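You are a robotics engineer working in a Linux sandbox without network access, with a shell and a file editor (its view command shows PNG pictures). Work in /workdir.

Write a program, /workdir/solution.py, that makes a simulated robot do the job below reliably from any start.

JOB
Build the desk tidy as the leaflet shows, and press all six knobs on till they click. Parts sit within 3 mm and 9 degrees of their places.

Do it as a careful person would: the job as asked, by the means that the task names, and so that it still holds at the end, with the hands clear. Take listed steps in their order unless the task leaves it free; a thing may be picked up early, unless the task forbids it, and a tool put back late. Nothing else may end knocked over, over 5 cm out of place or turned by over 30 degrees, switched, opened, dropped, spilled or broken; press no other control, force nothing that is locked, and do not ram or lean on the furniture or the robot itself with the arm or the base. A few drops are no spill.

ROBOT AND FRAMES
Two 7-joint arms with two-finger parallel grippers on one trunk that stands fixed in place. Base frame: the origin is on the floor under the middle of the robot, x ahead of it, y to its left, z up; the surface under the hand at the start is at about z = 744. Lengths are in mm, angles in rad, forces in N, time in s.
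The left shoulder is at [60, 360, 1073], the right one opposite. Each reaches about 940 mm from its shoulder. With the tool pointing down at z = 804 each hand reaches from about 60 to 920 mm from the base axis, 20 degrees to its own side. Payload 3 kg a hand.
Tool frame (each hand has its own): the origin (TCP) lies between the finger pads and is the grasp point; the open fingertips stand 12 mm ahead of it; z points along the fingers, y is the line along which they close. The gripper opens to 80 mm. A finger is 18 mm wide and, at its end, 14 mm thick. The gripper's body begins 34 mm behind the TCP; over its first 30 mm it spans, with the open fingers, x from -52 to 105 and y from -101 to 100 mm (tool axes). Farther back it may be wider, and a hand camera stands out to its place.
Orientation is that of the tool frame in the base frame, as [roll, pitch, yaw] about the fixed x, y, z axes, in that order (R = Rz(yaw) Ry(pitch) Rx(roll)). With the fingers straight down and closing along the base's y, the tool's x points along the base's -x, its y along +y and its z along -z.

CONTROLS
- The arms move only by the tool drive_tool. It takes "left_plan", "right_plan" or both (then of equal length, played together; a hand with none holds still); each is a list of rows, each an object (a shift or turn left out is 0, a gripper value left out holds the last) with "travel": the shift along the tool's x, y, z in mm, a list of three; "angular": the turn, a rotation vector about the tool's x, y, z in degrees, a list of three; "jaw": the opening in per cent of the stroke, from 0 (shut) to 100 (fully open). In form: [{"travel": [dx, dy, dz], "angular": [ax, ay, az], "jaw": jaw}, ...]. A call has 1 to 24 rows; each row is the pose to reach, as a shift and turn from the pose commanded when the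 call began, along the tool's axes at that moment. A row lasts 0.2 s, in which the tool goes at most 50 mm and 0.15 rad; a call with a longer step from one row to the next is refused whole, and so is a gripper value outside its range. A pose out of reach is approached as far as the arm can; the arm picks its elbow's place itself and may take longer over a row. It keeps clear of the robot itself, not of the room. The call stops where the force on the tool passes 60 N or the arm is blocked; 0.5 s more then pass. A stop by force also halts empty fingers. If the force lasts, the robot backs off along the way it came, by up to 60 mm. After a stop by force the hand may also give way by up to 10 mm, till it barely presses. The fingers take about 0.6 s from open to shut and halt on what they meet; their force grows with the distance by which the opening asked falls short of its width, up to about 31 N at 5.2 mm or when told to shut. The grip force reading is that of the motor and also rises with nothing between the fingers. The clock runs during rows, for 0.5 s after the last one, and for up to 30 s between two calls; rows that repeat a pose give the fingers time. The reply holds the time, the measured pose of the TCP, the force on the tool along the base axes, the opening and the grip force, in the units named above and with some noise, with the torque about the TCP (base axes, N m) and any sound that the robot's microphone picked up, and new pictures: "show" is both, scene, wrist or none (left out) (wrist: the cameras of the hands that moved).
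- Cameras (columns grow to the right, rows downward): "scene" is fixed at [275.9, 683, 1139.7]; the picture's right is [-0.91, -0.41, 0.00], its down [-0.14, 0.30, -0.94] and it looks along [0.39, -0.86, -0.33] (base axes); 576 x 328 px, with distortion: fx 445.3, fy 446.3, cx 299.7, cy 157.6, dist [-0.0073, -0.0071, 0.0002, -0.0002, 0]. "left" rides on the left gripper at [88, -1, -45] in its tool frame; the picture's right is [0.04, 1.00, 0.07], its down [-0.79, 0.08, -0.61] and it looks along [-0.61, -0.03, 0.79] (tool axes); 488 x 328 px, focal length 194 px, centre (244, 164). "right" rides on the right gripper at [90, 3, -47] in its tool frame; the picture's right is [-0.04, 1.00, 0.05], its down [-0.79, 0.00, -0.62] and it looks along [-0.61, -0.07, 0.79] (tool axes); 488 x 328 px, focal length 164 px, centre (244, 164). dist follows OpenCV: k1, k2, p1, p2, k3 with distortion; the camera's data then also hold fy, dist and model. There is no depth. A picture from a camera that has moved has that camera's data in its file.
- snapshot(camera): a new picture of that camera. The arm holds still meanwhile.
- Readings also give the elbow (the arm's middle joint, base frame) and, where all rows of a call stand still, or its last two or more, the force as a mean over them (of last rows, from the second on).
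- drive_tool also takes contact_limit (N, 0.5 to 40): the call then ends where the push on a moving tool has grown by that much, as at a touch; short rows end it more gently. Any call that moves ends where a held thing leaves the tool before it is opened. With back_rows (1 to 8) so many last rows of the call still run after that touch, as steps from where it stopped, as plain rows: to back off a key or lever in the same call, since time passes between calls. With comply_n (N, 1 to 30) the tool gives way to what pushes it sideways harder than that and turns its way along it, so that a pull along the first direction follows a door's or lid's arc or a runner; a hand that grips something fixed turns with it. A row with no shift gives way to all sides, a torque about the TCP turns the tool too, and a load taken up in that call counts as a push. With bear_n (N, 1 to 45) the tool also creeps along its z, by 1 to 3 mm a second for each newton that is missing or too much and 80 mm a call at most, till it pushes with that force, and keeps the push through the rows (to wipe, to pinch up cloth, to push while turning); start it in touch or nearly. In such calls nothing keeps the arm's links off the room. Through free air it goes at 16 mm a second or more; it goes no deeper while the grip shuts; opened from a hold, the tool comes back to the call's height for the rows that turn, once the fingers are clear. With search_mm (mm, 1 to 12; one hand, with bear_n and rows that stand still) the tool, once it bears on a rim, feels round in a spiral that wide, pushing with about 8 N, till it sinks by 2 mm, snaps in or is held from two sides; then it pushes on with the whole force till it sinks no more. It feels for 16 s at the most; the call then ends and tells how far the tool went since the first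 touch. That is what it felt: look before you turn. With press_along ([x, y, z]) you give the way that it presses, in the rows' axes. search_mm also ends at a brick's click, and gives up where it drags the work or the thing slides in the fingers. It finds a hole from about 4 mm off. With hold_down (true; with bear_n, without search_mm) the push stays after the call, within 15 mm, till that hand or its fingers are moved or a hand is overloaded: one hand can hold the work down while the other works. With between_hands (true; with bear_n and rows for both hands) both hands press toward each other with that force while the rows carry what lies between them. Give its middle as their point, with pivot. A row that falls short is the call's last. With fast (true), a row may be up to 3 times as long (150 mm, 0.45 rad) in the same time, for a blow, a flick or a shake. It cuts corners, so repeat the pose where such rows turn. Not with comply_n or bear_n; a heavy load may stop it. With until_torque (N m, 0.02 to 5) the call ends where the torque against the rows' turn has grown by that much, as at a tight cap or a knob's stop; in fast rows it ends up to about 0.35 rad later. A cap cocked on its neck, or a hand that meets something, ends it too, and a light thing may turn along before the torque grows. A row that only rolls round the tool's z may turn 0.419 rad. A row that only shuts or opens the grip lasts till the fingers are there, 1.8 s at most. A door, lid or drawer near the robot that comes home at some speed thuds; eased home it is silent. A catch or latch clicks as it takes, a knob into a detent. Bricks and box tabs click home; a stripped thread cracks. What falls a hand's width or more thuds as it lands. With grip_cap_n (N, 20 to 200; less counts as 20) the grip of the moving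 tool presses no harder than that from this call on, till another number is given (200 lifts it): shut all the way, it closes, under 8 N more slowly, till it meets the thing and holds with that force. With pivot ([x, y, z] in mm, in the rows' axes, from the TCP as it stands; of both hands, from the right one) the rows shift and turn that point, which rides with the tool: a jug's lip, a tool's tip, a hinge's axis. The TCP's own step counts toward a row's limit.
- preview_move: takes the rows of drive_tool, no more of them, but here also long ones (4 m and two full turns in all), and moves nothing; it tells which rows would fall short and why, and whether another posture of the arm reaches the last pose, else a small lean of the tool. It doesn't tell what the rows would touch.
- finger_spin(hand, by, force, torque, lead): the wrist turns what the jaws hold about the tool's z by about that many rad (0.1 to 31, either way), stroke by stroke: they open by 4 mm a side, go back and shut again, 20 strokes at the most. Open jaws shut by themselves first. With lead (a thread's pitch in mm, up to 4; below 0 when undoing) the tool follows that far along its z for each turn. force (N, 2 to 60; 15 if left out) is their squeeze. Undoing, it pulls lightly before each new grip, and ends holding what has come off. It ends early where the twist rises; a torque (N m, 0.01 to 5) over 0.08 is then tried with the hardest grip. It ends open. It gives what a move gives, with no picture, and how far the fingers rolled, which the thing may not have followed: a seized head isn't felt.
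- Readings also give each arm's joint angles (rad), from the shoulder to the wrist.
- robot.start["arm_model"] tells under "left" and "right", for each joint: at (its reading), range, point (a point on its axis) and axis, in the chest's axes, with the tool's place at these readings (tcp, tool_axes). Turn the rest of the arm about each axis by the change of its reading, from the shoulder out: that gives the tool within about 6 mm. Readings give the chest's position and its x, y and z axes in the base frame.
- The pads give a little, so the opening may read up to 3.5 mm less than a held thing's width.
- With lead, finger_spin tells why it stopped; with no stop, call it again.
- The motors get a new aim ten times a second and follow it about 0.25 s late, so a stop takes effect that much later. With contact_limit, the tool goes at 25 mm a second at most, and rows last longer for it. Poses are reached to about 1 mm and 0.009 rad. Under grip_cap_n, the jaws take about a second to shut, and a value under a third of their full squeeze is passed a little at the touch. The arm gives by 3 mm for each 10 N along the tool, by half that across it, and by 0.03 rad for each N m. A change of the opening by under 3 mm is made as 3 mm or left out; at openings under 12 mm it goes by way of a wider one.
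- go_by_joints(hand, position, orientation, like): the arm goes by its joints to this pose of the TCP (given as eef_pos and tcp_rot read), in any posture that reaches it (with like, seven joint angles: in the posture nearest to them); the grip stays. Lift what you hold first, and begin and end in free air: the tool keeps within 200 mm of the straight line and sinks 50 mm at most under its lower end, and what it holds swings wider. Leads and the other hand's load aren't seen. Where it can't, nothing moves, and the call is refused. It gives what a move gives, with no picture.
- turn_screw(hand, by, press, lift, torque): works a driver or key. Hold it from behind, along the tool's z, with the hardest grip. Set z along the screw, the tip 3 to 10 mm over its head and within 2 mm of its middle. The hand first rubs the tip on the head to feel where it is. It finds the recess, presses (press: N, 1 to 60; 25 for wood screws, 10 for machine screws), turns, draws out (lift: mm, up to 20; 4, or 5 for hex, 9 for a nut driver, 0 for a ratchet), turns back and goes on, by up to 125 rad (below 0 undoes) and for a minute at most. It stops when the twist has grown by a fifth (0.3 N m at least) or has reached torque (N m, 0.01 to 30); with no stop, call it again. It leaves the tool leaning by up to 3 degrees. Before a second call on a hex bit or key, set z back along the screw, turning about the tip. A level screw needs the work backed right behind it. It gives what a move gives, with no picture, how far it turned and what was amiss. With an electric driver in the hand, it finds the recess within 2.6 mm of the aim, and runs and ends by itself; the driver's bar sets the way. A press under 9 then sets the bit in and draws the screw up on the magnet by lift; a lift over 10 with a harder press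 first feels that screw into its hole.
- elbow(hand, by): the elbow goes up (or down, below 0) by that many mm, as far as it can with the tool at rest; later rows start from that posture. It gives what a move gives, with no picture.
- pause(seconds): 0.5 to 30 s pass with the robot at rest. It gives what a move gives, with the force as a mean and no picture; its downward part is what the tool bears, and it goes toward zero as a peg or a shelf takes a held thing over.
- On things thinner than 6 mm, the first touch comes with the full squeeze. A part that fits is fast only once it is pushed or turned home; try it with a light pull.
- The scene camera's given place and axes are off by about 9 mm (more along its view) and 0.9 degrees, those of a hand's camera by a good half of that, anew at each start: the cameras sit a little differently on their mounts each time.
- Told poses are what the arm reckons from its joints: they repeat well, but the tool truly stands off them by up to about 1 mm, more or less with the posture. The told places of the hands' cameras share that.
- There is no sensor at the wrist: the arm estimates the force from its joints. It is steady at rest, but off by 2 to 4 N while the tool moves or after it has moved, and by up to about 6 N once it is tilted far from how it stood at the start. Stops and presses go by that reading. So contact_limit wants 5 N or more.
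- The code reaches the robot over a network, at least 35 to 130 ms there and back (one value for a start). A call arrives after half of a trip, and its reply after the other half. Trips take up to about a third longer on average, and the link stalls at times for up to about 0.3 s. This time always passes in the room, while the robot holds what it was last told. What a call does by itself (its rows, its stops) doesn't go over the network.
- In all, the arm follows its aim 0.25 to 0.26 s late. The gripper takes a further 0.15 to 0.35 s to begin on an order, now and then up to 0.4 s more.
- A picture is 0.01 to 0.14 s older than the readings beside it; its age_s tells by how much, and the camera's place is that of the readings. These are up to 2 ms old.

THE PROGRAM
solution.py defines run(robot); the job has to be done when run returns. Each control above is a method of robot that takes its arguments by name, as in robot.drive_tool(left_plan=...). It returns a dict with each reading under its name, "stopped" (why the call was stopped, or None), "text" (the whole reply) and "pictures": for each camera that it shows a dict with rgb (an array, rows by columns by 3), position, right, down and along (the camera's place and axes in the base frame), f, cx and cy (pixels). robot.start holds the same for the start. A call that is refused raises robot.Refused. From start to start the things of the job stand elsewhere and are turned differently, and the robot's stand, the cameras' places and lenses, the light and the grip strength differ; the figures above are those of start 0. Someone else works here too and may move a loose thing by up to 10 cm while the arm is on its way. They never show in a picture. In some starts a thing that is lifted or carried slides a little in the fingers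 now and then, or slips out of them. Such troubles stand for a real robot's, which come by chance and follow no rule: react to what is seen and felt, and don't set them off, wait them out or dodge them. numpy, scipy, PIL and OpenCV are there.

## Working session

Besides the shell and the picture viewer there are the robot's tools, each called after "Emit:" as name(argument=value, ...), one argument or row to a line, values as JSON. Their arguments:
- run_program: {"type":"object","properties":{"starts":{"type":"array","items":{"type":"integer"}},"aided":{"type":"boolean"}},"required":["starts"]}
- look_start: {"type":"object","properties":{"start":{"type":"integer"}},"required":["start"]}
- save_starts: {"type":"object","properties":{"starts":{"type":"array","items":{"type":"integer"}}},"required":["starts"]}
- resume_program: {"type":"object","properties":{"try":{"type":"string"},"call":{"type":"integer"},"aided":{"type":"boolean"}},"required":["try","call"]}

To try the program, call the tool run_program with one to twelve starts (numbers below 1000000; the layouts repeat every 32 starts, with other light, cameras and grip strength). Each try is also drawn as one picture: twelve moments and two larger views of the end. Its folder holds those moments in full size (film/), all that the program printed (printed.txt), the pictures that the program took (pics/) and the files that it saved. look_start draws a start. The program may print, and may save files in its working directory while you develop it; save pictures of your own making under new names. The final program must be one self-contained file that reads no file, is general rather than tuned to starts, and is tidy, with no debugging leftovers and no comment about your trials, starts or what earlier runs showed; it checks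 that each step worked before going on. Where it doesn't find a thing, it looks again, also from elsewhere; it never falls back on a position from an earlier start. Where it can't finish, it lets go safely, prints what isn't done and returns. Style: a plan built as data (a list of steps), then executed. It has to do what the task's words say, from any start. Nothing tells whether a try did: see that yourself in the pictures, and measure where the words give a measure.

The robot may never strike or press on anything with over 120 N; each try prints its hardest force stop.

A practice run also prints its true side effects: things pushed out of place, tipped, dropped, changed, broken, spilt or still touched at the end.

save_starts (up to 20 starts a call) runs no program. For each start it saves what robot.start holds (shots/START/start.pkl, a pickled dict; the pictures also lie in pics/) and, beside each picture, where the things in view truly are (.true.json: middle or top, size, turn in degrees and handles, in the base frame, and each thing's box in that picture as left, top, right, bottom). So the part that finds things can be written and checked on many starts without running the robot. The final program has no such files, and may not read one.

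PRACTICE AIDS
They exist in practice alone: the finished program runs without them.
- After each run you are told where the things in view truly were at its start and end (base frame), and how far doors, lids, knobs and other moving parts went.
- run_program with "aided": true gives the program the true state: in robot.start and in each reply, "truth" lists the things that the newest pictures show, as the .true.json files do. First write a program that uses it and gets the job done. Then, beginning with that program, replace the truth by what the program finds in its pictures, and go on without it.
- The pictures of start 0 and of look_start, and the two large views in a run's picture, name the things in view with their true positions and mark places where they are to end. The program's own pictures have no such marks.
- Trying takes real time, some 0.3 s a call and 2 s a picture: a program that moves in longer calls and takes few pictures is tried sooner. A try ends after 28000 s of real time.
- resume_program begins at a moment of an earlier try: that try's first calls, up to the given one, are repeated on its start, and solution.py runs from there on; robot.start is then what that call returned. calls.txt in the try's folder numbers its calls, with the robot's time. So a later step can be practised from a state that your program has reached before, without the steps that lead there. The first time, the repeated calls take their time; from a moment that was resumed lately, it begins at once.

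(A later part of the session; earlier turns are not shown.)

```bash
cd /workdir && cat src/10_geometry.py src/20_shapes.py
```

```text
"""Builds the desk tidy: six posts, eight panels and six knobs, in the leaflet's order.

The hand cameras are calibrated on the kit itself, every part is located by fitting its
edges in the pictures, and each grasp is chosen by checking reach and clearance.
Lengths are in mm, poses are 4x4 matrices in the robot's base frame.
"""
import itertools
import re
from dataclasses import dataclass, field
from functools import cached_property, partial

import cv2
import numpy as np
from numpy.linalg import inv as inverse
from scipy import ndimage
from scipy.optimize import differential_evolution, linear_sum_assignment
from scipy.spatial import ConvexHull
from scipy.spatial.transform import Rotation

# ---------------------------------------------------------------- poses and boxes

X, Y, Z = np.eye(3)
HANDS = ("left", "right")
SIDE = {"left": 1, "right": -1}
OTHER = {"left": "right", "right": "left"}


class Trouble(Exception):
    """A step did not work out; the message says what was seen or felt."""


class Impasse(Exception):
    """Trying again would not help; the message says why."""


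def shift(x=0.0, y=0.0, z=0.0):
    pose = np.eye(4)
    pose[:3, 3] = x, y, z
    return pose


def motion(travel, rotation):
    """The pose with this shift and this rotation vector (rad)."""
    pose = shift(*travel)
    pose[:3, :3] = cv2.Rodrigues(np.asarray(rotation, float))[0]
    return pose


def turn(axis, degrees):
    return motion((0, 0, 0), np.asarray(axis) * np.radians(degrees))


def moved(pose, points):
    return np.asarray(points, float) @ pose[:3, :3].T + pose[:3, 3]


def nudged(pose, change):
    """The pose shifted by change[:3] and turned by change[3:6] about its origin, in base axes."""
    result = motion(pose[:3, 3] + change[:3], change[3:6])
    result[:3, :3] = result[:3, :3] @ pose[:3, :3]
    return result


def rotation_of(pose):
    return Rotation.from_matrix(pose[:3, :3]).as_rotvec()


def difference(goal, pose):
    """The change that nudges pose to goal."""
    return np.r_[goal[:3, 3] - pose[:3, 3], rotation_of(goal @ inverse(pose))]


def length(vectors):
    return np.sqrt(np.square(vectors).sum(-1))


def unit(vectors):
    vectors = np.asarray(vectors, float)
    return vectors / (length(vectors)[..., None] + 1e-12)


def dot(a, b):
    return (a * b).sum(-1)


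def cross(a, b):
    return a[..., [1, 2, 0]] * b[..., [2, 0, 1]] - a[..., [2, 0, 1]] * b[..., [1, 2, 0]]


def degrees_between(a, b):
    return np.degrees(np.arccos(np.clip(dot(unit(a), unit(b)), -1, 1)))


def along(position, axis):
    """A pose with its z on this axis and its y level."""
    z = unit(axis)
    y = unit(cross(Z, z)) if abs(z[2]) < 0.9999 else Y
    pose = shift(*position)
    pose[:3, :3] = np.c_[unit(cross(y, z)), cross(z, unit(cross(y, z))), z]
    return pose


def box(xs, ys, zs, pose=np.eye(4)):
    """An oriented box as five rows: its middle, its three axes and its half sizes."""
    spans = np.array([xs, ys, zs], float)
    return np.vstack([moved(pose, spans.mean(1)), pose[:3, :3].T, np.ptp(spans, axis=1) / 2])


def moved_boxes(pose, boxes):
    """The boxes at one pose, or at each of a stack of poses."""
    result = boxes @ np.swapaxes(pose[..., None, :3, :3], -1, -2)
    result[..., 0, :] += pose[..., None, :3, 3]
    result[..., 4, :] = boxes[:, 4]
    return result


def corners(one_box):
    signs = np.array(list(itertools.product((-1, 1), repeat=3)))
    return one_box[0] + (signs * one_box[4]) @ one_box[1:4]


def extents(boxes):
    """How far each box reaches from its middle along the base's axes."""
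    return np.einsum("nij,ni->nj", abs(boxes[:, 1:4]), boxes[:, 4])


def lowest(boxes):
    return (boxes[:, 0] - extents(boxes))[:, 2].min()


def gaps(first, second, enough):
    """For each first box, the gap to the nearest second one, by separating axes; below 0 they overlap."""
    apart = abs(first[:, None, 0] - second[None, :, 0]) - extents(first)[:, None] - extents(second)[None]
    i, j = np.nonzero((apart[..., 0] < enough) & (apart[..., 1] < enough) & (apart[..., 2] < enough))
    a, b = first[i], second[j]
    skew = cross(a[:, 1:4, None], b[:, None, 1:4]).reshape(-1, 9, 3) + 1e-6 * Z
    axes = np.concatenate([a[:, 1:4], b[:, 1:4], unit(skew), unit(a[:, :1] - b[:, :1] + 1e-6)], 1)
    spans = abs(axes @ (a[:, 0] - b[:, 0])[:, :, None])
    for boxes in (a, b):
        spans -= abs(axes @ boxes[:, 1:4].transpose(0, 2, 1)) @ boxes[:, 4, :, None]
    result = np.full(len(first), float(enough))
    np.minimum.at(result, i, spans[..., 0].max(1))
    return result


def clearance(first, second, enough=30.0):
    return gaps(first, second, enough).min()


# ---------------------------------------------------------------- the kit's shapes
# Sizes are those of a kit of scale 1. The kit's frame lies in the middle of the mat's top,
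# with x toward the leaflet. A panel's frame lies in the middle of its lower edge, with y
# across its faces; those of a post and a knob lie in their middles, with z along the hole.

MAT_X, MAT_Y, MAT_THICKNESS = 144.5, 329.1, 10.5
BASE_X, BASE_TOP, PITCH = 50.0, 11.7, 70.0
ROD_SHOULDER, ROD_TIP = 89.7, 101.7
RODS = [(BASE_X + i * PITCH / 2, j * PITCH) for i in (1, -1) for j in (0, 1, -1)]
RACK_Y, RACK_TOP, RACK_FLOOR = 190.0, 15.7, 2.7
RACK_SLOTS = [(x, y) for y in (RACK_Y, -RACK_Y) for x in (-90, -30, 30, 90)]
LEVELS = (-MAT_THICKNESS, -0.4, RACK_FLOOR, BASE_TOP, RACK_TOP)
POST_WIDTH, POST_LENGTH = 22.0, 79.6
KNOB_WIDTH, KNOB_HEIGHT = 22.0, 17.0
KNOB_PROFILE = [(9.5, -8.4), (10.8, -7.1), (10.8, 1.8), (10.35, 4.5), (9.1, 6.6), (7.0, 7.9), (3.0, 8.4)]
KNOB_HOLE = 2.8
PANEL_THICKNESS, TAB = 4.0, 9.0
LEAFLET_LEAN = 30.0
LEAFLET_LINES = np.array([-1.58, -1.5, -0.5, 0.5, 1.5, 1.58])


def arched(side, middle):
    arch = [(28 * t, middle - (middle - side) * t * t) for t in np.linspace(1, -1, 7)]
    return [(-28, 0), (28, 0)] + arch


PANEL_OUTLINES = {
    "teal": arched(70, 76),
    "yellow": [(-28, 0), (28, 0), (28, 74), (-28, 44)],
    "orange": arched(56, 62),
    "pink": arched(40, 46),
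    "purple": [(-18, 0), (18, 0), (18, TAB), (30, TAB), (30, 51), (21, 60), (-21, 60), (-30, 51),
               (-30, TAB), (-18, TAB)],
}

# Colours as the logarithms of red over green and of blue over green.
COLOURS = {"teal": (-0.76, 0.08), "yellow": (0.2, -0.87), "orange": (0.56, -0.47),
           "pink": (0.65, 0.35), "purple": (0.33, 0.62), "knob": (0.97, 0.58)}
GROOVED = ("teal", "yellow", "orange", "pink")
STOCK = {"post": 6, "teal": 2, "yellow": 2, "purple": 1, "orange": 1, "pink": 2, "knob": 6}


class Shape:
    """Points on a body's edges, the convex solids that hide things, and boxes for clearance.

    A row of `marks` holds a point, the edge's direction, the normals of its two faces, and
    the widths of these faces.
    """

    def __init__(self, marks=(), solids=(), boxes=()):
        self.marks = np.array(marks, float).reshape(-1, 5, 3)
        self.solids = [np.array(solid, float) for solid in solids]
        self.boxes = np.array(boxes, float).reshape(-1, 5, 3)
        self.planes = [np.unique(ConvexHull(s).equations.round(5), axis=0) for s in self.solids]

    def __add__(self, other):
        return Shape(np.r_[self.marks, other.marks], self.solids + other.solids,
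                     np.r_[self.boxes, other.boxes])

    def placed(self, pose):
        return Shape(moved_boxes(pose, self.marks), [moved(pose, s) for s in self.solids],
                     moved_boxes(pose, self.boxes))

    def scaled(self, scale):
        factors = np.array([scale, 1, 1, 1, scale])[:, None]
        return Shape(self.marks * factors, [s * scale for s in self.solids], self.boxes * factors)

    def hides(self, eye, points):
        """Which of the points this shape hides from the eye, all in the shape's frame."""
        hidden = np.zeros(len(points), bool)
        rays = unit(eye - points)
        for solid, planes in zip(self.solids, self.planes):
            middle = solid.mean(0)
            miss = np.square(eye - middle).sum() - np.square(rays @ (eye - middle))
            near = np.flatnonzero(miss < np.square(solid - middle).sum(1).max())
            if len(near):
                slope = rays[near] @ planes[:, :3].T + 1e-9
                reach = -(points[near] @ planes[:, :3].T + planes[:, 3] + 0.1) / slope
                enter = np.where(slope < 0, reach, 0).max(1).clip(0.5)
                leave = np.where(slope > 0, reach, np.inf).min(1)
                hidden[near] |= enter < np.minimum(leave, length(eye - points[near]))
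        return hidden


def edge(start, end, normals, widths, spacing):
    start, end = np.array(start, float), np.array(end, float)
    count = max(1, int(length(end - start) / spacing) - 1)
    return [[start + (end - start) * (i + 1) / (count + 1), unit(end - start), *normals,
             (*widths, 0)] for i in range(count)]


def prism_marks(outline, low, high, spacing, foot=True):
    """Edge points of an upright prism over an anticlockwise outline."""
    ring = np.c_[np.array(outline, float), np.zeros(len(outline))]
    sides = np.roll(ring, -1, 0) - ring
    normals, widths = unit(np.cross(sides, Z)), length(sides)
    marks = []
    for i, corner in enumerate(ring):
        for height, normal in [(high, Z), (low, -Z)][:1 + foot]:
            marks += edge(corner + height * Z, corner + sides[i] + height * Z, (normals[i], normal),
                          (high - low, 20), spacing)
        if cross(normals[i - 1], normals[i])[2] > 0.5 and high - low > spacing:
            marks += edge(corner + low * Z, corner + high * Z, (normals[i - 1], normals[i]),
                          (widths[i - 1], widths[i]), 1.5 * spacing)
    return marks


def block(xs, ys, zs, spacing=None, foot=True):
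    """A cuboid; with no spacing it only hides things and stands in the way."""
    outline = [(xs[0], ys[0]), (xs[1], ys[0]), (xs[1], ys[1]), (xs[0], ys[1])]
    marks = prism_marks(outline, *zs, spacing, foot) if spacing else []
    return Shape(marks, [corners(box(xs, ys, zs))], [box(xs, ys, zs)])


def around(middle, half):
    return middle - half, middle + half


def post_shape():
    half, lip, floor, bore, end = POST_WIDTH / 2, 2.6, 6.5, 3.5, POST_LENGTH / 2
    side = [(half, -half), (half, -lip), (floor, -lip), (floor, lip), (half, lip)]
    quarters = [turn(Z, 90 * i) for i in range(4)]
    outline = np.vstack([side @ quarter[:2, :2].T for quarter in quarters])
    mouth = Shape(block(around(0, bore), around(0, bore), (end - 1, end), 2, False).marks)
    mouth.marks[:, 2] = Z
    solids = [corners(box((lip, half), (lip, half), (-end, end), quarter)) for quarter in quarters]
    solids.append(corners(box(around(0, floor), around(0, floor), (-end, end))))
    body = Shape(prism_marks(outline, -end, end, 2.5), solids,
                 [box(around(0, half), around(0, half), (-end, end))])
    return body + mouth + mouth.placed(turn(X, 180))


def panel_shape(outline):
    half = PANEL_THICKNESS / 2
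    ring = np.array(outline, float)
    solid = [(x, y, z) for x, y in ring for z in (-half, half)]
    top = ring[ring[:, 1] > 20][::-1]
    cuts = np.linspace(ring[:, 0].min(), ring[:, 0].max(), 5)
    boxes = [box(span, (0, np.interp(span, *top.T).max()), (-half, half)) for span in zip(cuts, cuts[1:])]
    return Shape(prism_marks(ring, -half, half, 2.5), [solid], boxes).placed(turn(X, 90))


def knob_shape():
    angles = np.linspace(0, 2 * np.pi, 12, endpoint=False)
    solid = [(r * np.cos(a), r * np.sin(a), z) for r, z in KNOB_PROFILE for a in angles]
    half = KNOB_WIDTH / 2
    boxes = [box(around(0, half), around(0, 0.42 * half), around(0, KNOB_HEIGHT / 2), turn(Z, a))
             for a in (0, 45, 90, 135)]
    return Shape([], [solid], boxes)


def mat_shape():
    """The mat with its two racks and its pegs."""
    shape = block(around(0, MAT_X), around(0, MAT_Y), (-MAT_THICKNESS, 0), 12, False)
    for side in (1, -1):
        shape += block(around(0, 104.7), around(side * RACK_Y, 36), (0, RACK_TOP), 8)
        for x in (-75, 0, 75):
            shape += block(around(x, 2.5), around(side * 284, 2.5), (0, 13))
    return shape


def base_shape():
    """The tidy's base with its slot and its six rods."""
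    shape = block(around(BASE_X, 57), around(0, 92), (0, BASE_TOP), 5, False)
    slot = block(around(BASE_X, 2.2), around(-PITCH / 2, 18.6), (BASE_TOP - 1, BASE_TOP), 3, False).marks
    slot[:, 2] = Z
    shape += Shape(slot, [], [box(around(BASE_X, 63), around(0, 98), (0, 7))])
    for x, y in RODS:
        rod = block(around(x, 2.9), around(y, 2.9), (BASE_TOP, ROD_TIP), 2.5, False)
        shape += Shape(rod.marks[rod.marks[:, 0, 2] < ROD_SHOULDER - 1], rod.solids, rod.boxes)
    return shape


FINGER = (block((-9, 9), (0, 14), (-7, 12)) + block((-11, 11), (11, 26.5), (-35, -23.5))
          + block((-10, 10), (-12, 0), (-22, 0)).placed(shift(0, 14, -5.5) @ turn(X, 34.5)))
BETWEEN_PADS = np.array([box((-9, 9), (-50, 50), (-7, 12))])
PALM = block((-21, 21), (-102, 102), (-72, -33))
WRIST = np.array([
    box((-21, 21), (-102, 102), (-100, -34)),
    box((-32, 32), (-102, 102), (-115, -75)),
    box((-53, -20), (-18, 18), (-82, -44)),
    box((-46, 46), (-46, 46), (-260, -100)),
    box((-85, 0), (0, 85), (-150, -105)),
])
CAMERA_BODY = np.array([box((-14, 14), (-14, 14), (-31, -2))])


@dataclass(eq=False)
class Thing:
    kind: str
    shape: Shape
    pose: np.ndarray
    built_in: bool = False

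    @property
    def position(self):
        return self.pose[:3, 3]

    @property
    def middle(self):
        return self.boxes[:, 0].mean(0)

    @property
    def boxes(self):
        return moved_boxes(self.pose, self.shape.boxes)
```

```bash
cd /workdir && cat src/30_fit.py src/40_arms.py
```

```text
# ---------------------------------------------------------------- fitting shapes to pictures


@dataclass(eq=False)
class Lens:
    """How a hand camera truly sits against its told place."""
    error: np.ndarray = field(default_factory=lambda: np.eye(4))


class View:
    """One picture of a hand camera, with the fingers that stand in it."""

    def __init__(self, picture, hand, lens, tool, gap):
        self.hand, self.lens, self.tool = hand, lens, tool
        self.told = shift(*picture["position"])
        axes = np.c_[picture["right"], picture["down"], picture["along"]]
        self.told[:3, :3] = Rotation.from_matrix(axes).as_matrix()
        self.inner = np.array([[picture["f"], 0, picture["cx"] - 0.5],
                               [0, picture.get("fy", picture["f"]), picture["cy"] - 0.5], [0, 0, 1]])
        self.rgb = np.asarray(picture["rgb"], np.float32)
        if picture.get("dist") is not None:
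            self.rgb = cv2.undistort(self.rgb, self.inner, np.asarray(picture["dist"], float))
        self.gripper = [Thing("finger", FINGER, tool @ turn(Z, a) @ shift(y=gap / 2 - 1, z=1)) for a in (0, 180)]
        self.gripper.append(Thing("palm", PALM, tool))

    @property
    def camera(self):
        return self.told @ self.lens.error

    def move(self, change):
        self.told, self.tool = change @ self.told, change @ self.tool
        for thing in self.gripper:
            thing.pose = change @ thing.pose

    def matrix(self, camera=None):
        """The 3x4 projection, with the calibrated camera or a trial one."""
        return self.inner @ inverse(self.camera if camera is None else camera)[:3]

    def shows(self, points, things=()):
        """Which points lie in the picture and behind neither the things nor the fingers."""
        pixels, depth = project(self.matrix(), points)
        seen = (depth > 20) & (pixels > 3).all(1) & (pixels < np.array(self.rgb.shape[1::-1]) - 4).all(1)
        eye = self.camera[:3, 3]
        for thing in [*self.gripper, *things]:
            back = inverse(thing.pose)
            seen[seen] = ~thing.shape.hides(moved(back, eye), moved(back, points[seen]))
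        return seen

    @cached_property
    def layers(self):
        """For each pixel: how much whiter it is than its surroundings, its colour, and its weight."""
        free = np.ones(self.rgb.shape[:2], np.float32)
        for thing in self.gripper:
            for solid in thing.shape.solids:
                pixels = project(self.matrix() @ thing.pose, solid)[0].clip(-3000, 3000)
                cv2.fillConvexPoly(free, cv2.convexHull(pixels.round().astype(np.int32)), 0)
        weight = cv2.blur(cv2.erode(free, np.ones((7, 7)), borderValue=0), (7, 7))
        logs = np.log(self.rgb + 10)
        white = logs.min(2) - cv2.GaussianBlur(logs.min(2), (0, 0), 15)
        return np.dstack([white, logs[..., ::2] - logs[..., 1:2], weight])

    def layers_at(self, points):
        return sample(self.layers, project(self.matrix().astype(np.float32), points)[0])


def project(matrix, points):
    rays = points @ matrix[:, :3].T + matrix[:, 3]
    return rays[..., :2] / np.maximum(rays[..., 2:], 1e-3), rays[..., 2]


def sample(image, pixels, outside=0.0, smooth=cv2.INTER_LINEAR):
    """The image's values at a two-dimensional array of pixel places."""
    return cv2.remap(image, pixels.astype(np.float32), None, smooth, borderValue=(outside,) * 4)


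def knob_outline(eye, scale):
    """Points and directions of a knob's outline and hole as seen from the eye, in the knob's frame."""
    angles = np.linspace(0, 2 * np.pi, 40, endpoint=False)
    cloud = scale * np.vstack([np.c_[r * np.cos(angles), r * np.sin(angles), np.full(40, z)]
                               for r, z in KNOB_PROFILE])
    seen = moved(inverse(along(eye, -eye)), cloud)
    flat = seen[:, :2] / seen[:, 2:]
    ring = ConvexHull(flat).vertices
    ring = np.r_[ring, ring[0]]
    run = np.r_[0, np.cumsum(length(np.diff(flat[ring], axis=0)))]
    stations = (np.arange(40) + 0.5) / 40 * run[-1]
    points = np.array([np.interp(stations, run, cloud[ring, k]) for k in range(3)]).T
    directions = unit(np.diff(cloud[ring], axis=0))[np.searchsorted(run, stations) - 1]
    if unit(eye)[2] < -0.6:
        circle = np.c_[np.cos(angles), np.sin(angles), 0 * angles][::4]
        points = np.r_[points, scale * (KNOB_HOLE * circle - KNOB_HEIGHT / 2 * Z)]
        directions = np.r_[directions, np.cross(Z, circle)]
    return points, directions


def visible_marks(view, thing, others):
    """The thing's edge points and directions (in its own frame) that the view shows cleanly."""
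    eye = moved(inverse(thing.pose), view.camera[:3, 3])
    if thing.kind == "knob":
        points, directions = knob_outline(eye, 2 * thing.shape.boxes[0, 4, 2] / KNOB_HEIGHT)
    else:
        marks = thing.shape.marks
        rays = eye - marks[:, 0]
        facing = np.einsum("nij,nj->ni", marks[:, 2:4], unit(rays))
        breadth = facing * marks[:, 4, :2] * (view.inner[0, 0] / length(rays))[:, None]
        keep = (facing > 0.02).any(1) & ~((breadth > 0.3) & (breadth < 1.8)).any(1)
        keep[keep] = ~thing.shape.hides(eye, marks[keep, 0])
        points, directions = marks[keep, 0], marks[keep, 1]
    seen = view.shows(moved(thing.pose, points), [other for other in others if other is not thing])
    return points[seen], directions[seen]


def find_edges(view, matrix, points, directions, radius):
    """For each edge point: the nearby edge in the picture, its normal, and its contrast."""
    pixels = project(matrix, points)[0]
    tangents = unit(project(matrix, points + 0.5 * directions)[0] - pixels)
    normals = tangents[:, ::-1] * [1, -1]
    offsets = np.arange(-radius - 1, radius + 1.01, 0.5)
    line = pixels[:, None] + offsets[:, None] * normals[:, None]
    profile = sum(sample(view.rgb, line + k * tangents[:, None], smooth=cv2.INTER_CUBIC) for k in (-1, 0, 1)) / 3
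    slope = length(profile[:, 2:] - profile[:, :-2])
    before, here, after = slope[:, :-2], slope[:, 1:-1], slope[:, 2:]
    offsets = offsets[2:-2]
    merit = ((here >= before) & (here > after)) * here * np.exp(-1.5 * np.square(offsets / radius))
    best = np.arange(len(points)), merit.argmax(1)
    bend = np.minimum(before[best] - 2 * here[best] + after[best], -1e-6)
    found = offsets[best[1]] + np.clip(0.25 * (before[best] - after[best]) / bend, -0.25, 0.25)
    return pixels + found[:, None] * normals, normals, here[best] * (merit[best] > 0)


@dataclass
class Fit:
    values: np.ndarray
    spread: np.ndarray
    agreement: float
    count: int


def fit_edges(sights, model, sigmas, radii):
    """Finds the values for which model(values), one projection for each sight, meets the pictures.

    A sight is (view, points, directions); sigmas say how far each value may be from zero,
    and radii how many pixels around each edge are searched in each round.
    """
    sigmas = np.asarray(sigmas, float)
    values, steps = np.zeros(len(sigmas)), np.diag(sigmas * 1e-3)
    used = [i for i, sight in enumerate(sights) if len(sight[1])]
    normal, agreeing = np.diag(sigmas ** -2.0), 0
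    for radius in radii:
        matrices = np.array(model(values))
        edges = {i: find_edges(sights[i][0], matrices[i], *sights[i][1:], radius) for i in used}
        slopes = np.array([(np.array(model(values + step)) - matrices) / step.sum() for step in steps])
        for tolerance in (radius / 2, radius / 3, radius / 5):
            normal, pull, agreeing = np.diag(sigmas ** -2.0), -values / sigmas ** 2, 0
            matrices = model(values)
            for i in used:
                points, (targets, normals, contrast) = sights[i][1], edges[i]
                pixels, depth = project(matrices[i], points)
                miss = ((pixels - targets) * normals).sum(1)
                weight = np.clip((contrast - 3) / 15, 0, 1) / np.square(1 + np.square(miss / tolerance) / 2) * 4
                by_ray = np.c_[normals, -(normals * pixels).sum(1)] / depth[:, None]
                by_matrix = by_ray[:, :, None] * np.c_[points, np.ones(len(points))][:, None]
                jacobian = by_matrix.reshape(-1, 12) @ slopes[:, i].reshape(-1, 12).T
                normal += jacobian.T @ (jacobian * weight[:, None])
                pull -= jacobian.T @ (weight * miss)
                agreeing += (np.clip((contrast - 3) / 6, 0, 1) * (abs(miss) < 0.7)).sum()
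            values = values + np.linalg.solve(normal, pull)
    count = sum(len(sight[1]) for sight in sights)
    return Fit(values, np.sqrt(np.diag(np.linalg.inv(normal))), agreeing / max(count, 1), count)


def fit_thing(thing, views, others, sigmas, radii=(3, 2, 1.5), frame=None):
    """Moves the thing, along and about its own axes or the frame's, to where the views show it."""
    frame = thing.pose if frame is None else frame
    within = inverse(frame) @ thing.pose
    sights = [(view, *visible_marks(view, thing, others)) for view in views]
    matrices = np.array([view.matrix() @ frame for view in views]).reshape(-1, 3, 4)
    fit = fit_edges(sights, lambda v: matrices @ (motion(v[:3], v[3:]) @ within), sigmas, radii)
    thing.pose = frame @ motion(fit.values[:3], fit.values[3:]) @ within
    return fit


def fit_from(guesses, thing, views, others, sigmas, frame=None, enough=0.85):
    """Fits the thing from each guess in turn till one agrees well enough, and leaves it at the best."""
    results = []
    for thing.pose in guesses:
        results.append((fit_thing(thing, views, others, sigmas, (4, 3, 2, 1.5), frame), thing.pose))
        if results[-1][0].agreement > enough:
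            break
    fit, thing.pose = max(results, key=lambda result: result[0].agreement)
    return fit


def register(view, mat, others):
    """Corrects the view's told pose by the mat's edges, and returns how the mat has slid on the table."""
    sights = [(view, *visible_marks(view, mat, others))]
    mount = inverse(view.tool) @ view.camera

    def attempt(x, y):
        def slid(values):
            return mat.pose @ motion((x + values[6], y + values[7], 0), values[8] * Z)

        fit = fit_edges(sights, lambda v: [view.matrix(nudged(view.tool, v) @ mount) @ slid(v)],
                        [0.5] * 3 + [0.002] * 3 + [0.7, 0.7, 0.003], (5, 4, 3, 2, 1.5))
        return fit, slid(fit.values)

    fit, pose = attempt(0, 0)
    if fit.agreement < 0.75 and fit.count > 30:
        trials = itertools.starmap(attempt, sorted(itertools.product(range(-12, 13, 4), repeat=2), key=length))
        fit, pose = next((trial for trial in trials if trial[0].agreement > 0.85), (fit, pose))
    view.move(nudged(view.tool, fit.values) @ inverse(view.tool))
    return pose @ inverse(mat.pose)


# ---------------------------------------------------------------- the arms

DOWN = np.diag([-1.0, 1, -1, 1])
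SHOULDER = {hand: np.array([60.0, 360.0 * SIDE[hand], 1073.0]) for hand in HANDS}
UPPER_ARM, FOREARM, WRIST_OFFSET, TOOL_LENGTH = 326.6, 392.8, 88.0, 207.0
FULL_STRETCH = 711.0
STROKE = 80.0
ROW_TRAVEL, ROW_TURN, ROWS_PER_CALL = 42.0, 0.13, 24
REST = {hand: shift(380, 500 * SIDE[hand], 1040) @ DOWN for hand in HANDS}


@dataclass
class Posture:
    """An estimate, with the elbow up, of how the arm stands at a pose; angles in degrees."""
    wrist: np.ndarray
    forearm: np.ndarray
    stretch: float
    swivel: float
    bend: float
    roll: float

    @property
    def strain(self):
        """0 for an easy posture, more toward the joints' ends, infinite beyond them."""
        possible = ((270 < self.stretch) & (self.stretch < FULL_STRETCH) & (abs(self.swivel) < 115)
                    & (14 < self.bend) & (self.bend < 150) & (abs(self.roll + 45) < 150))
        excess = [(self.stretch - 680) / 20, (abs(self.swivel) - 60) / 40, (28 - self.bend) / 10,
                  (abs(self.roll + 45) - 120) / 30]
        return np.where(possible, np.maximum(excess, 0).sum(0), np.inf)


def posture(hand, pose):
    """The posture at one pose, or at each of a stack of poses."""
    axis = pose[..., :3, 2]
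    flange = pose[..., :3, 3] - TOOL_LENGTH * axis - SHOULDER[hand]
    forearm = unit(unit(flange) - 0.5 * Z)
    for _ in range(4):
        offset = unit(cross(axis, cross(forearm, axis)))
        wrist = flange - WRIST_OFFSET * offset
        stretch = length(wrist)
        cosine = (FOREARM ** 2 + stretch ** 2 - UPPER_ARM ** 2) / (2 * FOREARM * stretch)
        dip = (np.arccos(np.minimum(1.0, cosine)) + np.radians(12.1))[..., None]
        level = unit(cross(Z, wrist))
        forearm = unit(np.cos(dip) * wrist - np.sin(dip) * cross(wrist, level))
    swivel = np.arctan2(dot(axis, level), dot(axis, cross(level, forearm)))
    roll = np.arctan2(dot(-offset, pose[..., :3, 1]), dot(-offset, pose[..., :3, 0]))
    return Posture(wrist + SHOULDER[hand], forearm, stretch, np.degrees(swivel),
                   degrees_between(forearm, axis), (SIDE[hand] * np.degrees(roll) + 225) % 360 - 225)


def within_reach(hand, pose, stretch=FULL_STRETCH - 1):
    """The pose, drawn level toward the shoulder as far as the arm's length asks."""
    for _ in range(3):
        stance = posture(hand, pose)
        if stance.stretch <= stretch:
            break
        pose = shift(*unit((SHOULDER[hand] - stance.wrist)[:2]) * (stance.stretch - stretch + 0.2)) @ pose
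    return pose


def straight(start, goal, step=ROW_TRAVEL):
    """Poses from the start (left out) to the goal, one for each row."""
    change = difference(goal, start)
    count = int(max(length(change[:3]) / step, length(change[3:]) / ROW_TURN)) + 1
    return [nudged(start, change * (i + 1) / count) for i in range(count)]


def sweep(hand, start, goal):
    """Poses from the start (left out) to the goal that roll the wrist the way its joint allows."""
    def lean_and_heading(pose):
        lean = unit(cross(-Z, pose[:3, 2])) * np.arccos(np.clip(-pose[2, 2], -1, 1))
        upright = motion((0, 0, 0), -lean) @ pose @ DOWN
        heading = np.degrees(np.arctan2(upright[1, 0], upright[0, 0]))
        stance = posture(hand, pose)
        expected = np.degrees(np.arctan2(stance.forearm[1], stance.forearm[0])) + SIDE[hand] * stance.roll
        return np.r_[pose[:3, 3], lean, heading + 360 * round((expected - heading) / 360)]

    first, last = lean_and_heading(start), lean_and_heading(goal)
    change = last - first
    angle = np.hypot(length(change[3:6]), np.radians(change[6]))
    count = int(1.05 * max(length(change[:3]) / ROW_TRAVEL, angle / ROW_TURN)) + 1
    between = [first + change * i / count for i in range(1, count)]
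    return [within_reach(hand, motion(v[:3], v[3:6]) @ turn(Z, v[6]) @ DOWN) for v in between] + [goal]


def covariance(travel, angle):
    return np.diag(np.repeat([travel, angle], 3) ** 2.0)


class Arms:
    """The robot's controls in terms of poses in the base frame.

    Rows count from the pose that the robot commands, which it does not tell: `command` is the
    estimate of it and `doubt` its covariance. `bias` is how the tool truly stands off its told pose.
    """

    def __init__(self, robot):
        self.robot, self.reading = robot, robot.start
        self.bias = {hand: np.zeros(6) for hand in HANDS}
        self.command = {hand: self.told_pose(hand) for hand in HANDS}
        self.doubt = {hand: covariance(0.3, 0.002) for hand in HANDS}
        self.lens = {hand: Lens() for hand in HANDS}
        self.mount, self.clicks = {}, 0

    def told_pose(self, hand):
        pose = shift(*self.reading[f"{hand}_eef_pos"])
        pose[:3, :3] = Rotation.from_euler("xyz", self.reading[f"{hand}_tcp_rot"]).as_matrix()
        return pose

    def pose(self, hand):
        return nudged(self.told_pose(hand), self.bias[hand])

    def aim(self, hand):
        return nudged(self.command[hand], self.bias[hand])

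    def set_pose(self, hand, seen):
        """Takes the pose that a picture has shown as the one in which the tool truly stands."""
        self.bias[hand] = difference(seen, self.told_pose(hand))

    def track(self, hand, sent, doubt):
        """Updates the commanded pose from the one that was sent and the one that is measured."""
        lever = np.eye(6)
        lever[:3, 3:] = np.cross(sent[:3, 3] - self.command[hand][:3, 3], np.eye(3))
        doubt = lever @ self.doubt[hand] @ lever.T + doubt + covariance(0.02, 0.0001)
        miss, load = difference(self.told_pose(hand), sent), max(0, length(self.force(hand)) - 3)
        noise = covariance(0.5 + 0.6 * load, 0.006 + 0.002 * load) + np.diag(np.square(miss) / 4)
        gain = doubt @ inverse(doubt + noise)
        self.command[hand] = nudged(motion(sent[:3, 3], rotation_of(sent)), gain @ miss)
        self.doubt[hand] = doubt - gain @ doubt

    def lags(self, hand):
        """Whether the tool stands off its commanded pose although nothing holds it back."""
        miss = difference(self.command[hand], self.told_pose(hand)) / np.repeat([2.0, 0.02], 3)
        return abs(miss).max() > 1 and length(self.force(hand)) < 6

    def gap(self, hand):
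        return self.reading[f"{hand}_finger_gap"]

    def force(self, hand):
        return np.array(self.reading[f"{hand}_ft_force"], float)

    def boxes(self, hand, gap):
        """The hand's boxes in the tool's frame."""
        fingers = [moved_boxes(turn(Z, a) @ shift(y=gap / 2), FINGER.boxes) for a in (0, 180)]
        return np.vstack([*fingers, WRIST, moved_boxes(self.mount[hand] @ self.lens[hand].error, CAMERA_BODY)])

    def listen(self, reply):
        """Counts the knobs that click home, less those that pop off again."""
        for sound in re.findall("snap|click|pop", str(reply.get("heard"))):
            self.clicks += -1 if sound == "pop" else 1

    def look(self, hand):
        reply = self.robot.snapshot(camera=hand)
        self.listen(reply)
        picture = reply["pictures"][hand]
        view = View(picture, hand, self.lens[hand], self.told_pose(hand), self.gap(hand))
        self.mount.setdefault(hand, inverse(view.tool) @ view.told)
        return view

    def play(self, hand, poses, gap=None, **options):
        """One call with a row for each pose; returns why it ended early, if it did."""
        sent = [self.command[hand]] + [nudged(pose, -self.bias[hand]) for pose in poses]
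        steps = inverse(sent[0]) @ sent[1:]
        rows = [{"travel": s[:3, 3].tolist(), "angular": np.degrees(rotation_of(s)).tolist()} for s in steps]
        if gap is not None:
            rows[0]["jaw"] = float(np.clip(100 * gap / STROKE, 0, 100))
        self.reading = self.robot.drive_tool(**{f"{hand}_plan": rows}, **options)
        self.listen(self.reading)
        stopped = self.reading["stopped"] or next((key for key in self.reading if "out of reach" in key), None)
        if not stopped:
            self.track(hand, sent[-1], 0)
        elif "row's line" in stopped:
            row = 1 + length(np.array(sent)[1:, :3, 3] - self.told_pose(hand)[:3, 3]).argmin()
            way = difference(sent[row], sent[row - 1])
            self.track(hand, sent[row], 4 * np.outer(way, way))
        else:
            self.track(hand, self.told_pose(hand), covariance(3, 0.01))
        return stopped

    def drive(self, hand, waypoints, step=ROW_TRAVEL, gap=None, settle=1, **options):
        """Goes through the waypoints, and returns why the robot stopped early, if it did."""
        poses = [self.aim(hand)]
        for waypoint in waypoints:
            poses += straight(poses[-1], waypoint, step)
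        poses = poses[1:] + poses[-1:] * settle
        for first in range(0, len(poses), ROWS_PER_CALL):
            stopped = self.play(hand, poses[first:first + ROWS_PER_CALL], gap, **options)
            if stopped:
                return stopped
        for doubt in (0, covariance(3, 0.01), 0):
            if self.lags(hand) and not options and not stopped:
                self.doubt[hand] += doubt
                stopped = self.play(hand, poses[-1:] * 3)
        return stopped

    def twisted(self, hand):
        return abs(self.reading[f"{hand}_joint angles"][2]) > 0.45

    def untwist(self, hand):
        """Brings the elbow back on top, with the tool in free air."""
        angles = np.array(self.reading[f"{hand}_joint angles"])
        like = angles + angles[2] * np.array([np.cos(angles[1]), 0, -1, 0, np.sin(angles[1]), 0, 0])
        sent = self.told_pose(hand)
        self.reading = self.robot.go_by_joints(hand=hand, position=self.reading[f"{hand}_eef_pos"],
                                               orientation=self.reading[f"{hand}_tcp_rot"], like=like.tolist())
        self.track(hand, sent, covariance(0.5, 0.004))

    def set_gap(self, hand, gap):
        self.drive(hand, [], gap=gap, settle=2)
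        return self.gap(hand)
```

```bash
cd /workdir && cat src/50_find.py
```

```text
# ---------------------------------------------------------------- finding the kit

TABLE_HEIGHT = 744.0


def plane(pose, xs, ys):
    """A grid of points on the pose's xy plane, rows along x."""
    x, y = np.meshgrid(xs, ys, indexing="ij")
    return moved(pose, np.stack([x, y, 0 * x], -1)).astype(np.float32)


def blend(views, points):
    """Whiteness and colour at the points, from the views that look down on them from near by."""
    total, count = 0, 0.1
    for view in views:
        layers = view.layers_at(points)
        rays = view.camera[:3, 3].astype(np.float32) - points
        weight = layers[..., 3:] * np.square(200 * rays[..., 2:] / np.square(rays).sum(-1, keepdims=True))
        total, count = total + weight * layers[..., :3], count + weight
    return total / count


def rough_kit(views):
    """The kit's pose to about a centimetre, from the pattern of the blue mat, and how well it fits."""
    cell = 5.0
    xs, ys = np.arange(150, 1100, cell), np.arange(-800, 800, cell)
    ground = plane(shift(z=TABLE_HEIGHT + MAT_THICKNESS), xs, ys)
    total, count = 0, 0
    for view in views:
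        layers = view.layers_at(ground)
        blue, seen = layers[..., 2] - layers[..., 1], layers[..., 3].copy()
        blue -= cv2.blur(blue * seen, (41, 41)) / (cv2.blur(seen, (41, 41)) + 1e-3)
        total, count = total + seen * np.clip(blue, -0.3, 0.3), count + seen
    picture = (total / (count + 0.5)).astype(np.float32)
    us, vs = np.arange(-260, 261, cell), np.arange(-400, 401, cell)
    matches = []
    for heading in np.arange(-36, 36.1, 1.5):
        x, y, _ = np.moveaxis(plane(turn(Z, -heading), us, vs), -1, 0) / 0.96
        rack = (abs(x) < 105) & (abs(abs(y) - RACK_Y) < 36)
        base = (abs(x - BASE_X) < 57) & (abs(y) < 92)
        mat = (abs(x) < MAT_X) & (abs(y) < MAT_Y) & ~rack & ~base
        area = (abs(x) < MAT_X + 40) & (abs(y) < MAT_Y + 50)
        pattern = ((mat - mat[area].mean()) * area).astype(np.float32)
        _, score, _, (j, i) = cv2.minMaxLoc(cv2.matchTemplate(picture, pattern, cv2.TM_CCORR))
        pose = shift(xs[i] - us[0], ys[j] - vs[0], TABLE_HEIGHT + MAT_THICKNESS) @ turn(Z, heading)
        matches.append((pose, score / abs(pattern).sum()))
    return max(matches, key=lambda match: match[1])


def fit_kit(views, kit, scale, rounds):
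    """Fits the kit's pose and scale and both cameras' mounts; returns pose, scale and agreement."""
    nominal = mat_shape() + base_shape()
    lenses = {view.hand: view.lens for view in views}
    sigmas = [15, 15, 15, 0.0005, 0.0005, 0.05, 0.04] + 2 * ([4] * 3 + [0.007] * 3) + [0.25] * 3 * len(views)
    for radii in rounds:
        whole = Thing("kit", nominal.scaled(scale), kit)
        sights = [(view, *visible_marks(view, whole, [])) for view in views]

        def model(values):
            pose = kit @ motion(values[:3], values[3:6]) @ np.diag([1 + values[6]] * 3 + [1])
            errors = {hand: motion(v[:3], v[3:]) for hand, v in zip(HANDS, values[7:19].reshape(2, 6))}
            return [view.matrix(shift(*slack) @ view.camera @ errors[view.hand]) @ pose
                    for view, slack in zip(views, values[19:].reshape(-1, 3))]

        fit = fit_edges(sights, model, sigmas, radii)
        kit, scale = kit @ motion(fit.values[:3], fit.values[3:6]), scale * (1 + fit.values[6])
        for hand, change in zip(HANDS, fit.values[7:19].reshape(2, 6)):
            lenses[hand].error = lenses[hand].error @ motion(change[:3], change[3:])
    return kit, scale, fit.agreement


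def calibrate(views, rough):
    """Fits the kit from first guesses at several heights, till one agrees with the pictures."""
    for height, scale in itertools.product((-4, -12, 4, -18, 10), (0.96, 1.0, 0.92)):
        for view in views:
            view.lens.error = np.eye(4)
        kit, scale, agreement = fit_kit(views, rough @ shift(z=height), scale,
                                        [(10, 8, 6), (6, 4, 3), (3, 2, 2), (1.5, 1.5)])
        if agreement > 0.8:
            return kit, scale
    raise Trouble("the kit's edges do not fit the pictures")


def find_leaflet(views, table):
    """The leaflet on its stand: the leaning plane behind the mat on which the views agree most."""
    ys = np.arange(-400, 400, 4)
    details = []
    for view in views:
        white = view.layers[..., 0]
        detail = cv2.GaussianBlur(white, (0, 0), 1) - cv2.GaussianBlur(white, (0, 0), 4)
        details.append(np.clip(detail, -0.15, 0.15) * view.layers[..., 3])

    def sheet(x, heading):
        return table @ shift(x) @ turn(Z, heading) @ turn(Y, LEAFLET_LEAN - 90)

    def accord(place):
        points = plane(sheet(*place), np.arange(10, 200, 4), ys)
        seen = np.array([sample(detail, project(view.matrix().astype(np.float32), points)[0])
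                         for view, detail in zip(views, details)])
        return (np.square(seen.sum(0)) - np.square(seen).sum(0)) / (np.square(seen).sum(0).mean(0) + 0.01)

    best = (215, 0)
    for xs, headings in ((np.arange(-80, 81, 8), np.arange(-21, 22, 3)), (np.arange(-6, 7, 2), np.arange(-2, 2.1, 0.5))):
        best = max(itertools.product(best[0] + xs, best[1] + headings), key=lambda place: accord(place).mean())
    ys = np.arange(-450, 450)
    white = np.median(blend(views, plane(sheet(*best), np.arange(10, 150, 2), ys))[..., 0], 0)
    lines = ndimage.maximum_filter1d(np.clip(ndimage.gaussian_filter1d(white, 4) - white, 0, 0.08), 2)
    middle, column = max(itertools.product(range(-200, 200), np.arange(115, 150, 0.5)),
                         key=lambda c: np.interp(c[0] + c[1] * LEAFLET_LINES, ys, lines).sum())
    shape = block((-5, 2.25 * column), around(0, 1.57 * column), (-100, 1))
    return Thing("leaflet", shape, sheet(*best) @ shift(y=middle))


# ---------------------------------------------------------------- finding the parts

CELL = 2.0


def nearest_views(views, point, others, count=10):
    showing = [view for view in views if view.shows(point[None], others)[0]]
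    return sorted(showing, key=lambda view: length(view.camera[:3, 3] - point))[:count]


def local_mean(picture, inside, heading=0.0):
    """The picture's mean over the region inside(x, y), turned to the heading, around each place."""
    span = np.arange(-46, 47, CELL)
    x, y, _ = np.moveaxis(plane(turn(Z, -heading), span, span), -1, 0)
    kernel = inside(x, y).astype(np.float32)
    return cv2.filter2D(np.float32(picture), -1, kernel / kernel.sum())


def ring_mean(picture, inner, outer):
    return local_mean(picture, lambda x, y: (inner <= np.hypot(x, y)) & (np.hypot(x, y) < outer))


def peaks(score, least):
    return list(zip(*np.nonzero((score == ndimage.maximum_filter(score, 11)) & (score > least))))


def standing_posts(views, ground, scale):
    """Scores, places and first guesses where the views show a post's end with its dark bore."""
    points = ground + np.float32(scale * POST_LENGTH * Z)
    white = blend(views, points)[..., 0]
    face = ring_mean(white, 5, 11)
    score = np.minimum(face - ring_mean(white, 0, 2.5), 3 * (face - ring_mean(white, 16, 22)))
    angles = np.linspace(0, 2 * np.pi, 48, endpoint=False)
    circle = scale * np.c_[np.cos(angles), np.sin(angles), 0 * angles]
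    for peak in peaks(score, 0.15):
        rim = blend(views, points[peak] + np.array([9 * circle, 11 * circle, 13 * circle]))[..., 0]
        heading = np.angle((rim * np.exp(4j * angles)).sum(), deg=True) / 4 + 45
        yield score[peak], points[peak], [shift(*points[peak] - scale * POST_LENGTH / 2 * Z) @ turn(Z, heading)]


def best_change(merit, probes, frame, bounds, order, seed):
    """The pose near the frame at which the probes, rows of x, y, z and weight, gather the most merit.

    The bounds are those of three shifts and of three turns about the axes in this order.
    """
    def loss(changes):
        turns = Rotation.from_euler(order, changes[3:].T).as_matrix()
        points = probes[:, :3] @ turns.transpose(0, 2, 1) + changes[:3].T[:, None]
        return -merit(moved(frame, points).astype(np.float32)) @ probes[:, 3]

    best = differential_evolution(loss, bounds, popsize=30, maxiter=50, recombination=0.9, seed=seed,
                                  polish=False, vectorized=True, updating="deferred").x
    return frame @ motion(best[:3], Rotation.from_euler(order, best[3:]).as_rotvec())


def align_stripes(views, scale, face, seed):
    """The post whose upper face, near this one, shows its two white stripes best."""
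    across = [(-17, -0.5), (-13, -1), (-9.5, 1.2), (-4.5, 1.2), (0, -1.8), (4.5, 1.2), (9.5, 1.2), (13, -1), (17, -0.5)]
    probes = [(x, y, 0, weight) for x in range(-32, 33, 8) for y, weight in across]
    probes += [(side * x, y, 0, weight) for side in (1, -1) for x, weight in ((38, 2), (42, -2)) for y in (-7, 7)]
    bounds = [(-15, 15), (-9, 9), (-13, 22), (-0.8, 0.8), (-0.8, 0.8), (-0.25, 0.25)]
    face = best_change(lambda points: blend(views, points)[..., 0], scale * np.array(probes), face, bounds, "xyz", seed)
    return face @ shift(z=-scale * POST_WIDTH / 2) @ turn(Y, 90)


def lying_posts(views, ground, scale):
    """Scores, places and first guesses where the views show a white bar of a post's size."""
    points = ground + np.float32(scale * POST_WIDTH * Z)
    white = blend(views, points)[..., 0]
    headings, scores = np.arange(0, 180, 10), []
    for heading in headings:
        bar = local_mean(white, lambda x, y: (abs(x) < 38) & (abs(y) < 10), heading)
        flanks = [local_mean(white, lambda x, y: (abs(x) < 38) & (abs(y - 18) < 5), heading + a) for a in (0, 180)]
        scores.append(bar - np.maximum(*flanks))
    score, best = np.max(scores, 0), np.argmax(scores, 0)
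    for peak in peaks(score, 0.08):
        face = shift(*points[peak]) @ turn(Z, headings[best[peak]])
        align = partial(align_stripes, nearest_views(views, points[peak], []), scale, face)
        yield score[peak], points[peak], map(align, range(2))


def loose_knobs(views, ground, scale):
    """Scores, places and first guesses where the views show a spot of the knobs' colour."""
    points = ground + np.float32(scale * KNOB_HEIGHT / 2 * Z)
    tint = blend(views, points)[..., 1:] @ unit(COLOURS["knob"])
    spot = ring_mean(tint, 0, 11)
    score = np.minimum(spot - 0.3, spot - ring_mean(tint, 18, 24))
    attitudes = [np.eye(4), turn(Y, 180)] + [turn(Z, a) @ turn(Y, b) for b in (90, 35, 145) for a in range(0, 360, 60)]
    for peak in peaks(score, 0.2):
        yield score[peak], points[peak], [shift(*points[peak]) @ attitude for attitude in attitudes]


def lying_panels(kind, views, ground, scale):
    """Scores, places and first guesses where the views show a patch of this panel's colour."""
    def likeness(views, points):
        return np.exp(-np.square(length(blend(views, points)[..., 1:] - COLOURS[kind]) / 0.45))

    ring = scale * np.array(PANEL_OUTLINES[kind], float)
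    middle = (ring.min(0) + ring.max(0)) / 2
    rim = np.array(prism_marks(ring - middle, 0, 0, 7, False))
    probes = np.vstack([np.c_[rim[:, 0] + out * rim[:, 2], np.full(len(rim), weight)]
                        for out, weight in ((-8, 0.6), (-2.5, 1), (2.5, -1))])

    def align(point, seed):
        flip = turn(Y, 180 * seed)
        bounds = [(-25, 25), (-25, 25), (-12, 28), (-4, 4), (-1.2, 1.2), (-1.2, 1.2)]
        face = best_change(partial(likeness, nearest_views(views, point, [], 6)),
                           np.c_[moved(flip, probes[:, :3]), probes[:, 3]], shift(*point), bounds, "zyx", seed)
        return face @ flip @ shift(*-middle) @ turn(X, -90)

    points = ground + np.float32(scale * PANEL_THICKNESS * Z)
    patch = likeness(views, points)
    score = ring_mean(patch, 0, 26) - ring_mean(patch, 40, 47)
    for peak in sorted(peaks(score, 0.12), key=lambda peak: -score[peak])[:3]:
        yield score[peak], points[peak], map(partial(align, points[peak]), range(4))


def colour_of(panel, views, others):
    points = plane(panel.pose @ turn(X, 90), (-21, -17, 17, 21), (22, 26, 30, 34)).reshape(-1, 3)
    others = [other for other in others if other is not panel]
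    seen = [view.layers_at(points[None])[0, view.shows(points, others), 1:3] for view in views]
    return np.median(np.vstack(seen + [(0, 0)]), 0)


class Scene:
    """Where the kit, the leaflet and all parts are."""

    def __init__(self, views, kit, scale):
        self.scale = scale
        shapes = {kind: panel_shape(outline) for kind, outline in PANEL_OUTLINES.items()}
        shapes.update(post=post_shape(), knob=knob_shape(), mat=mat_shape(), base=base_shape())
        self.shapes = {kind: shape.scaled(scale) for kind, shape in shapes.items()}
        self.mat, self.base = self.thing("mat", kit), self.thing("base", kit)
        self.table = Thing("table", block((-900, 900), (-1200, 1200), (-40, 0)), self.place(0, 0, -MAT_THICKNESS))
        self.leaflet = find_leaflet(views, self.table.pose)
        self.parts, self.log = [], []

    @property
    def kit(self):
        return self.mat.pose

    def thing(self, kind, pose):
        return Thing(kind, self.shapes[kind], pose)

    def place(self, x, y, z, heading=0.0):
        """The pose at these nominal coordinates of the kit."""
        return self.kit @ shift(*self.scale * np.array([x, y, z])) @ turn(Z, heading)

    def others(self, *left_out):
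        return [thing for thing in [self.table, self.mat, self.base, self.leaflet, *self.parts]
                if thing not in left_out]

    def obstacles(self, *left_out):
        return np.vstack([thing.boxes for thing in self.others(*left_out)])

    def on_mat(self, *left_out):
        """The mat and all that rides on it."""
        back, border = inverse(self.kit), self.scale * np.array([MAT_X, MAT_Y])
        return [self.mat, self.base] + [part for part in self.parts if part not in left_out
                                        and (abs(moved(back, part.middle)[:2]) < border).all()]

    def built_in(self, kind=None):
        return [part for part in self.parts if part.built_in and kind in (None, part.kind)]

    def slots(self):
        return [self.place(x, y, RACK_FLOOR, heading) for x, y in RACK_SLOTS for heading in (90, -90)]

    def slot_of(self, pose):
        """The pose in which a panel stands straight in the rack's slot that it is in, or None."""
        for slot in self.slots():
            within = inverse(slot) @ pose
            if (abs(within[:3, 3]) < (8, 4, 4)).all() and length(rotation_of(within)) < 0.15:
                return slot @ shift(within[0, 3])
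        return None

    def as_gripped(self, part):
        """The pose that the part takes between level fingers."""
        if part.kind in PANEL_OUTLINES:
            slot = self.slot_of(part.pose)
            return part.pose if slot is None else slot
        if abs(part.pose[2, 2]) < 0.98:
            return along(part.position, part.pose[:3, 2])
        return nudged(part.pose, np.r_[0, 0, 0, cross(part.pose[:3, 2], np.sign(part.pose[2, 2]) * Z)])

    def loose(self, kind):
        return [part for part in self.parts if part.kind == kind and not part.built_in]

    def missing(self, kind):
        return STOCK[kind] - sum(part.kind == kind for part in self.parts)

    def hover(self, thing):
        """How far the thing's corners are from what could bear it; below 0 they sink in."""
        tips = np.array([box(*np.c_[tip, tip]) for tip in np.vstack(thing.shape.solids)])
        return clearance(moved_boxes(thing.pose, tips), self.obstacles(thing))

    def settle(self, thing):
        """Stands a thing that seems to rest flat exactly on the level under it."""
        upward = abs(thing.pose[2, :3]).argmax()
        axis = thing.pose[:3, upward] * np.sign(thing.pose[2, upward])
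        if degrees_between(axis, Z) < (9 if thing.kind == "knob" and upward == 2 else 2.5):
            thing.pose = nudged(thing.pose, np.r_[0, 0, 0, cross(axis, self.kit[:3, 2])])
        foot = moved(inverse(self.kit) @ thing.pose, np.vstack(thing.shape.solids))[:, 2].min()
        error = min(self.scale * np.array(LEVELS) - foot, key=abs)
        if abs(error) < 2:
            thing.pose = shift(z=error) @ thing.pose
        return thing

    def best_fit(self, kind, guesses, views, sigmas):
        """The thing that the best of the first guesses leads to, and how credible it is (0 to 1)."""
        views = nearest_views(views, self.thing(kind, guesses[0]).middle + 8 * Z, self.others())
        best = (None, 0.0)
        for guess, radius in itertools.product(guesses, (2.5, 5)):
            thing = self.thing(kind, guess)
            fit_thing(thing, views, self.others(), sigmas, (radius, 0.8 * radius, 2))
            fit = fit_thing(thing, views, self.others(), sigmas, (2, 1.5))
            hover = self.hover(thing)
            unsupported = max(0, (hover if kind in PANEL_OUTLINES else abs(hover)) - 1.5)
            credit = fit.agreement * min(1, fit.count / 40) - 0.05 * unsupported
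            if credit > best[1]:
                best = (thing, credit)
            if credit > (0.95 if kind == "knob" else 0.85):
                break
        return best

    def find_racked_panels(self, views):
        """Tells by colour which panel stands in which slot of the racks, and fits each."""
        kinds = [kind for kind in PANEL_OUTLINES for _ in range(STOCK[kind])]
        stand_ins = [self.thing("orange", self.place(x, y, RACK_FLOOR, 90)) for x, y in RACK_SLOTS]
        colours = np.array([colour_of(panel, views, stand_ins) for panel in stand_ins])
        unlike = length(colours[:, None] - [COLOURS[kind] for kind in kinds])
        for panel, k in zip(stand_ins, linear_sum_assignment(unlike)[1]):
            self.parts.append(self.thing(kinds[k], panel.pose))
        for panel in self.parts[-len(kinds):]:
            self.parts.remove(panel)
            guesses = [panel.pose @ turn(Z, a) for a in (0, 180)]
            found, agreement = self.best_fit(panel.kind, guesses, views, (2, 1, 0.5, 0.03, 0.01, 0.02))
            if agreement > 0.6:
                self.parts.append(self.settle(found))
            self.log.append((panel.kind, 0, agreement))

    def forget_moved(self, views):
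        """Drops the loose parts that the views do not show where they were."""
        for part in [part for part in self.parts if not part.built_in]:
            near = [view for view in views if length(view.camera[:3, 3] - part.middle) < 300]
            trial = self.thing(part.kind, part.pose)
            fit = fit_thing(trial, near, self.others(part), (1, 1, 1, 0.03, 0.03, 0.03))
            if fit.count > 60 and fit.agreement < 0.45:
                self.parts.remove(part)

    def find_loose(self, kind, views, hints=()):
        """Adds the missing parts of this kind that the views show, at one of the hinted poses or anywhere."""
        finders = {"post": [standing_posts, lying_posts], "knob": [loose_knobs]}.get(kind, [partial(lying_panels, kind)])
        grounds = [plane(self.place(0, 0, z), np.arange(-290, 290, CELL), np.arange(-530, 530, CELL))
                   for z in (0, -MAT_THICKNESS, RACK_TOP)]
        candidates = [c for finder in finders for ground in grounds for c in finder(views, ground, self.scale)]
        candidates = sorted(candidates, key=lambda candidate: -candidate[0])[:50]
        hinted = [self.thing(kind, pose) for pose in [*hints, *self.slots() * (kind in PANEL_OUTLINES)]]
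        candidates[:0] = [(1, thing.middle, [thing.pose]) for thing in hinted]
        for least in (0.7, 0.6):
            doubtful = []
            for score, point, guesses in candidates:
                taken = np.vstack([thing.boxes for thing in [self.leaflet, *self.parts]])
                if self.missing(kind) and clearance(np.array([box(*np.c_[point, point])]), taken) > 3:
                    guesses = list(guesses)
                    found, agreement = self.best_fit(kind, guesses, views, (4, 4, 6, 0.2, 0.2, 0.3))
                    self.log.append((kind, score, agreement))
                    if agreement > least and self.is_new(found, views):
                        self.parts.append(self.settle(found))
                    elif agreement > 0.4:
                        doubtful.append((score, point, guesses + [found.pose]))
            candidates = doubtful

    def is_new(self, thing, views):
        """Whether this can be a part of its kind that is not known yet."""
        if thing.kind in PANEL_OUTLINES:
            colour = colour_of(thing, views, self.others())
            if thing.kind != min(PANEL_OUTLINES, key=lambda kind: length(colour - COLOURS[kind])):
                return False
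        return all(length(thing.middle - other.middle) > 8 and clearance(thing.boxes, other.boxes) > -6
                   for other in [self.leaflet, *self.parts])
```

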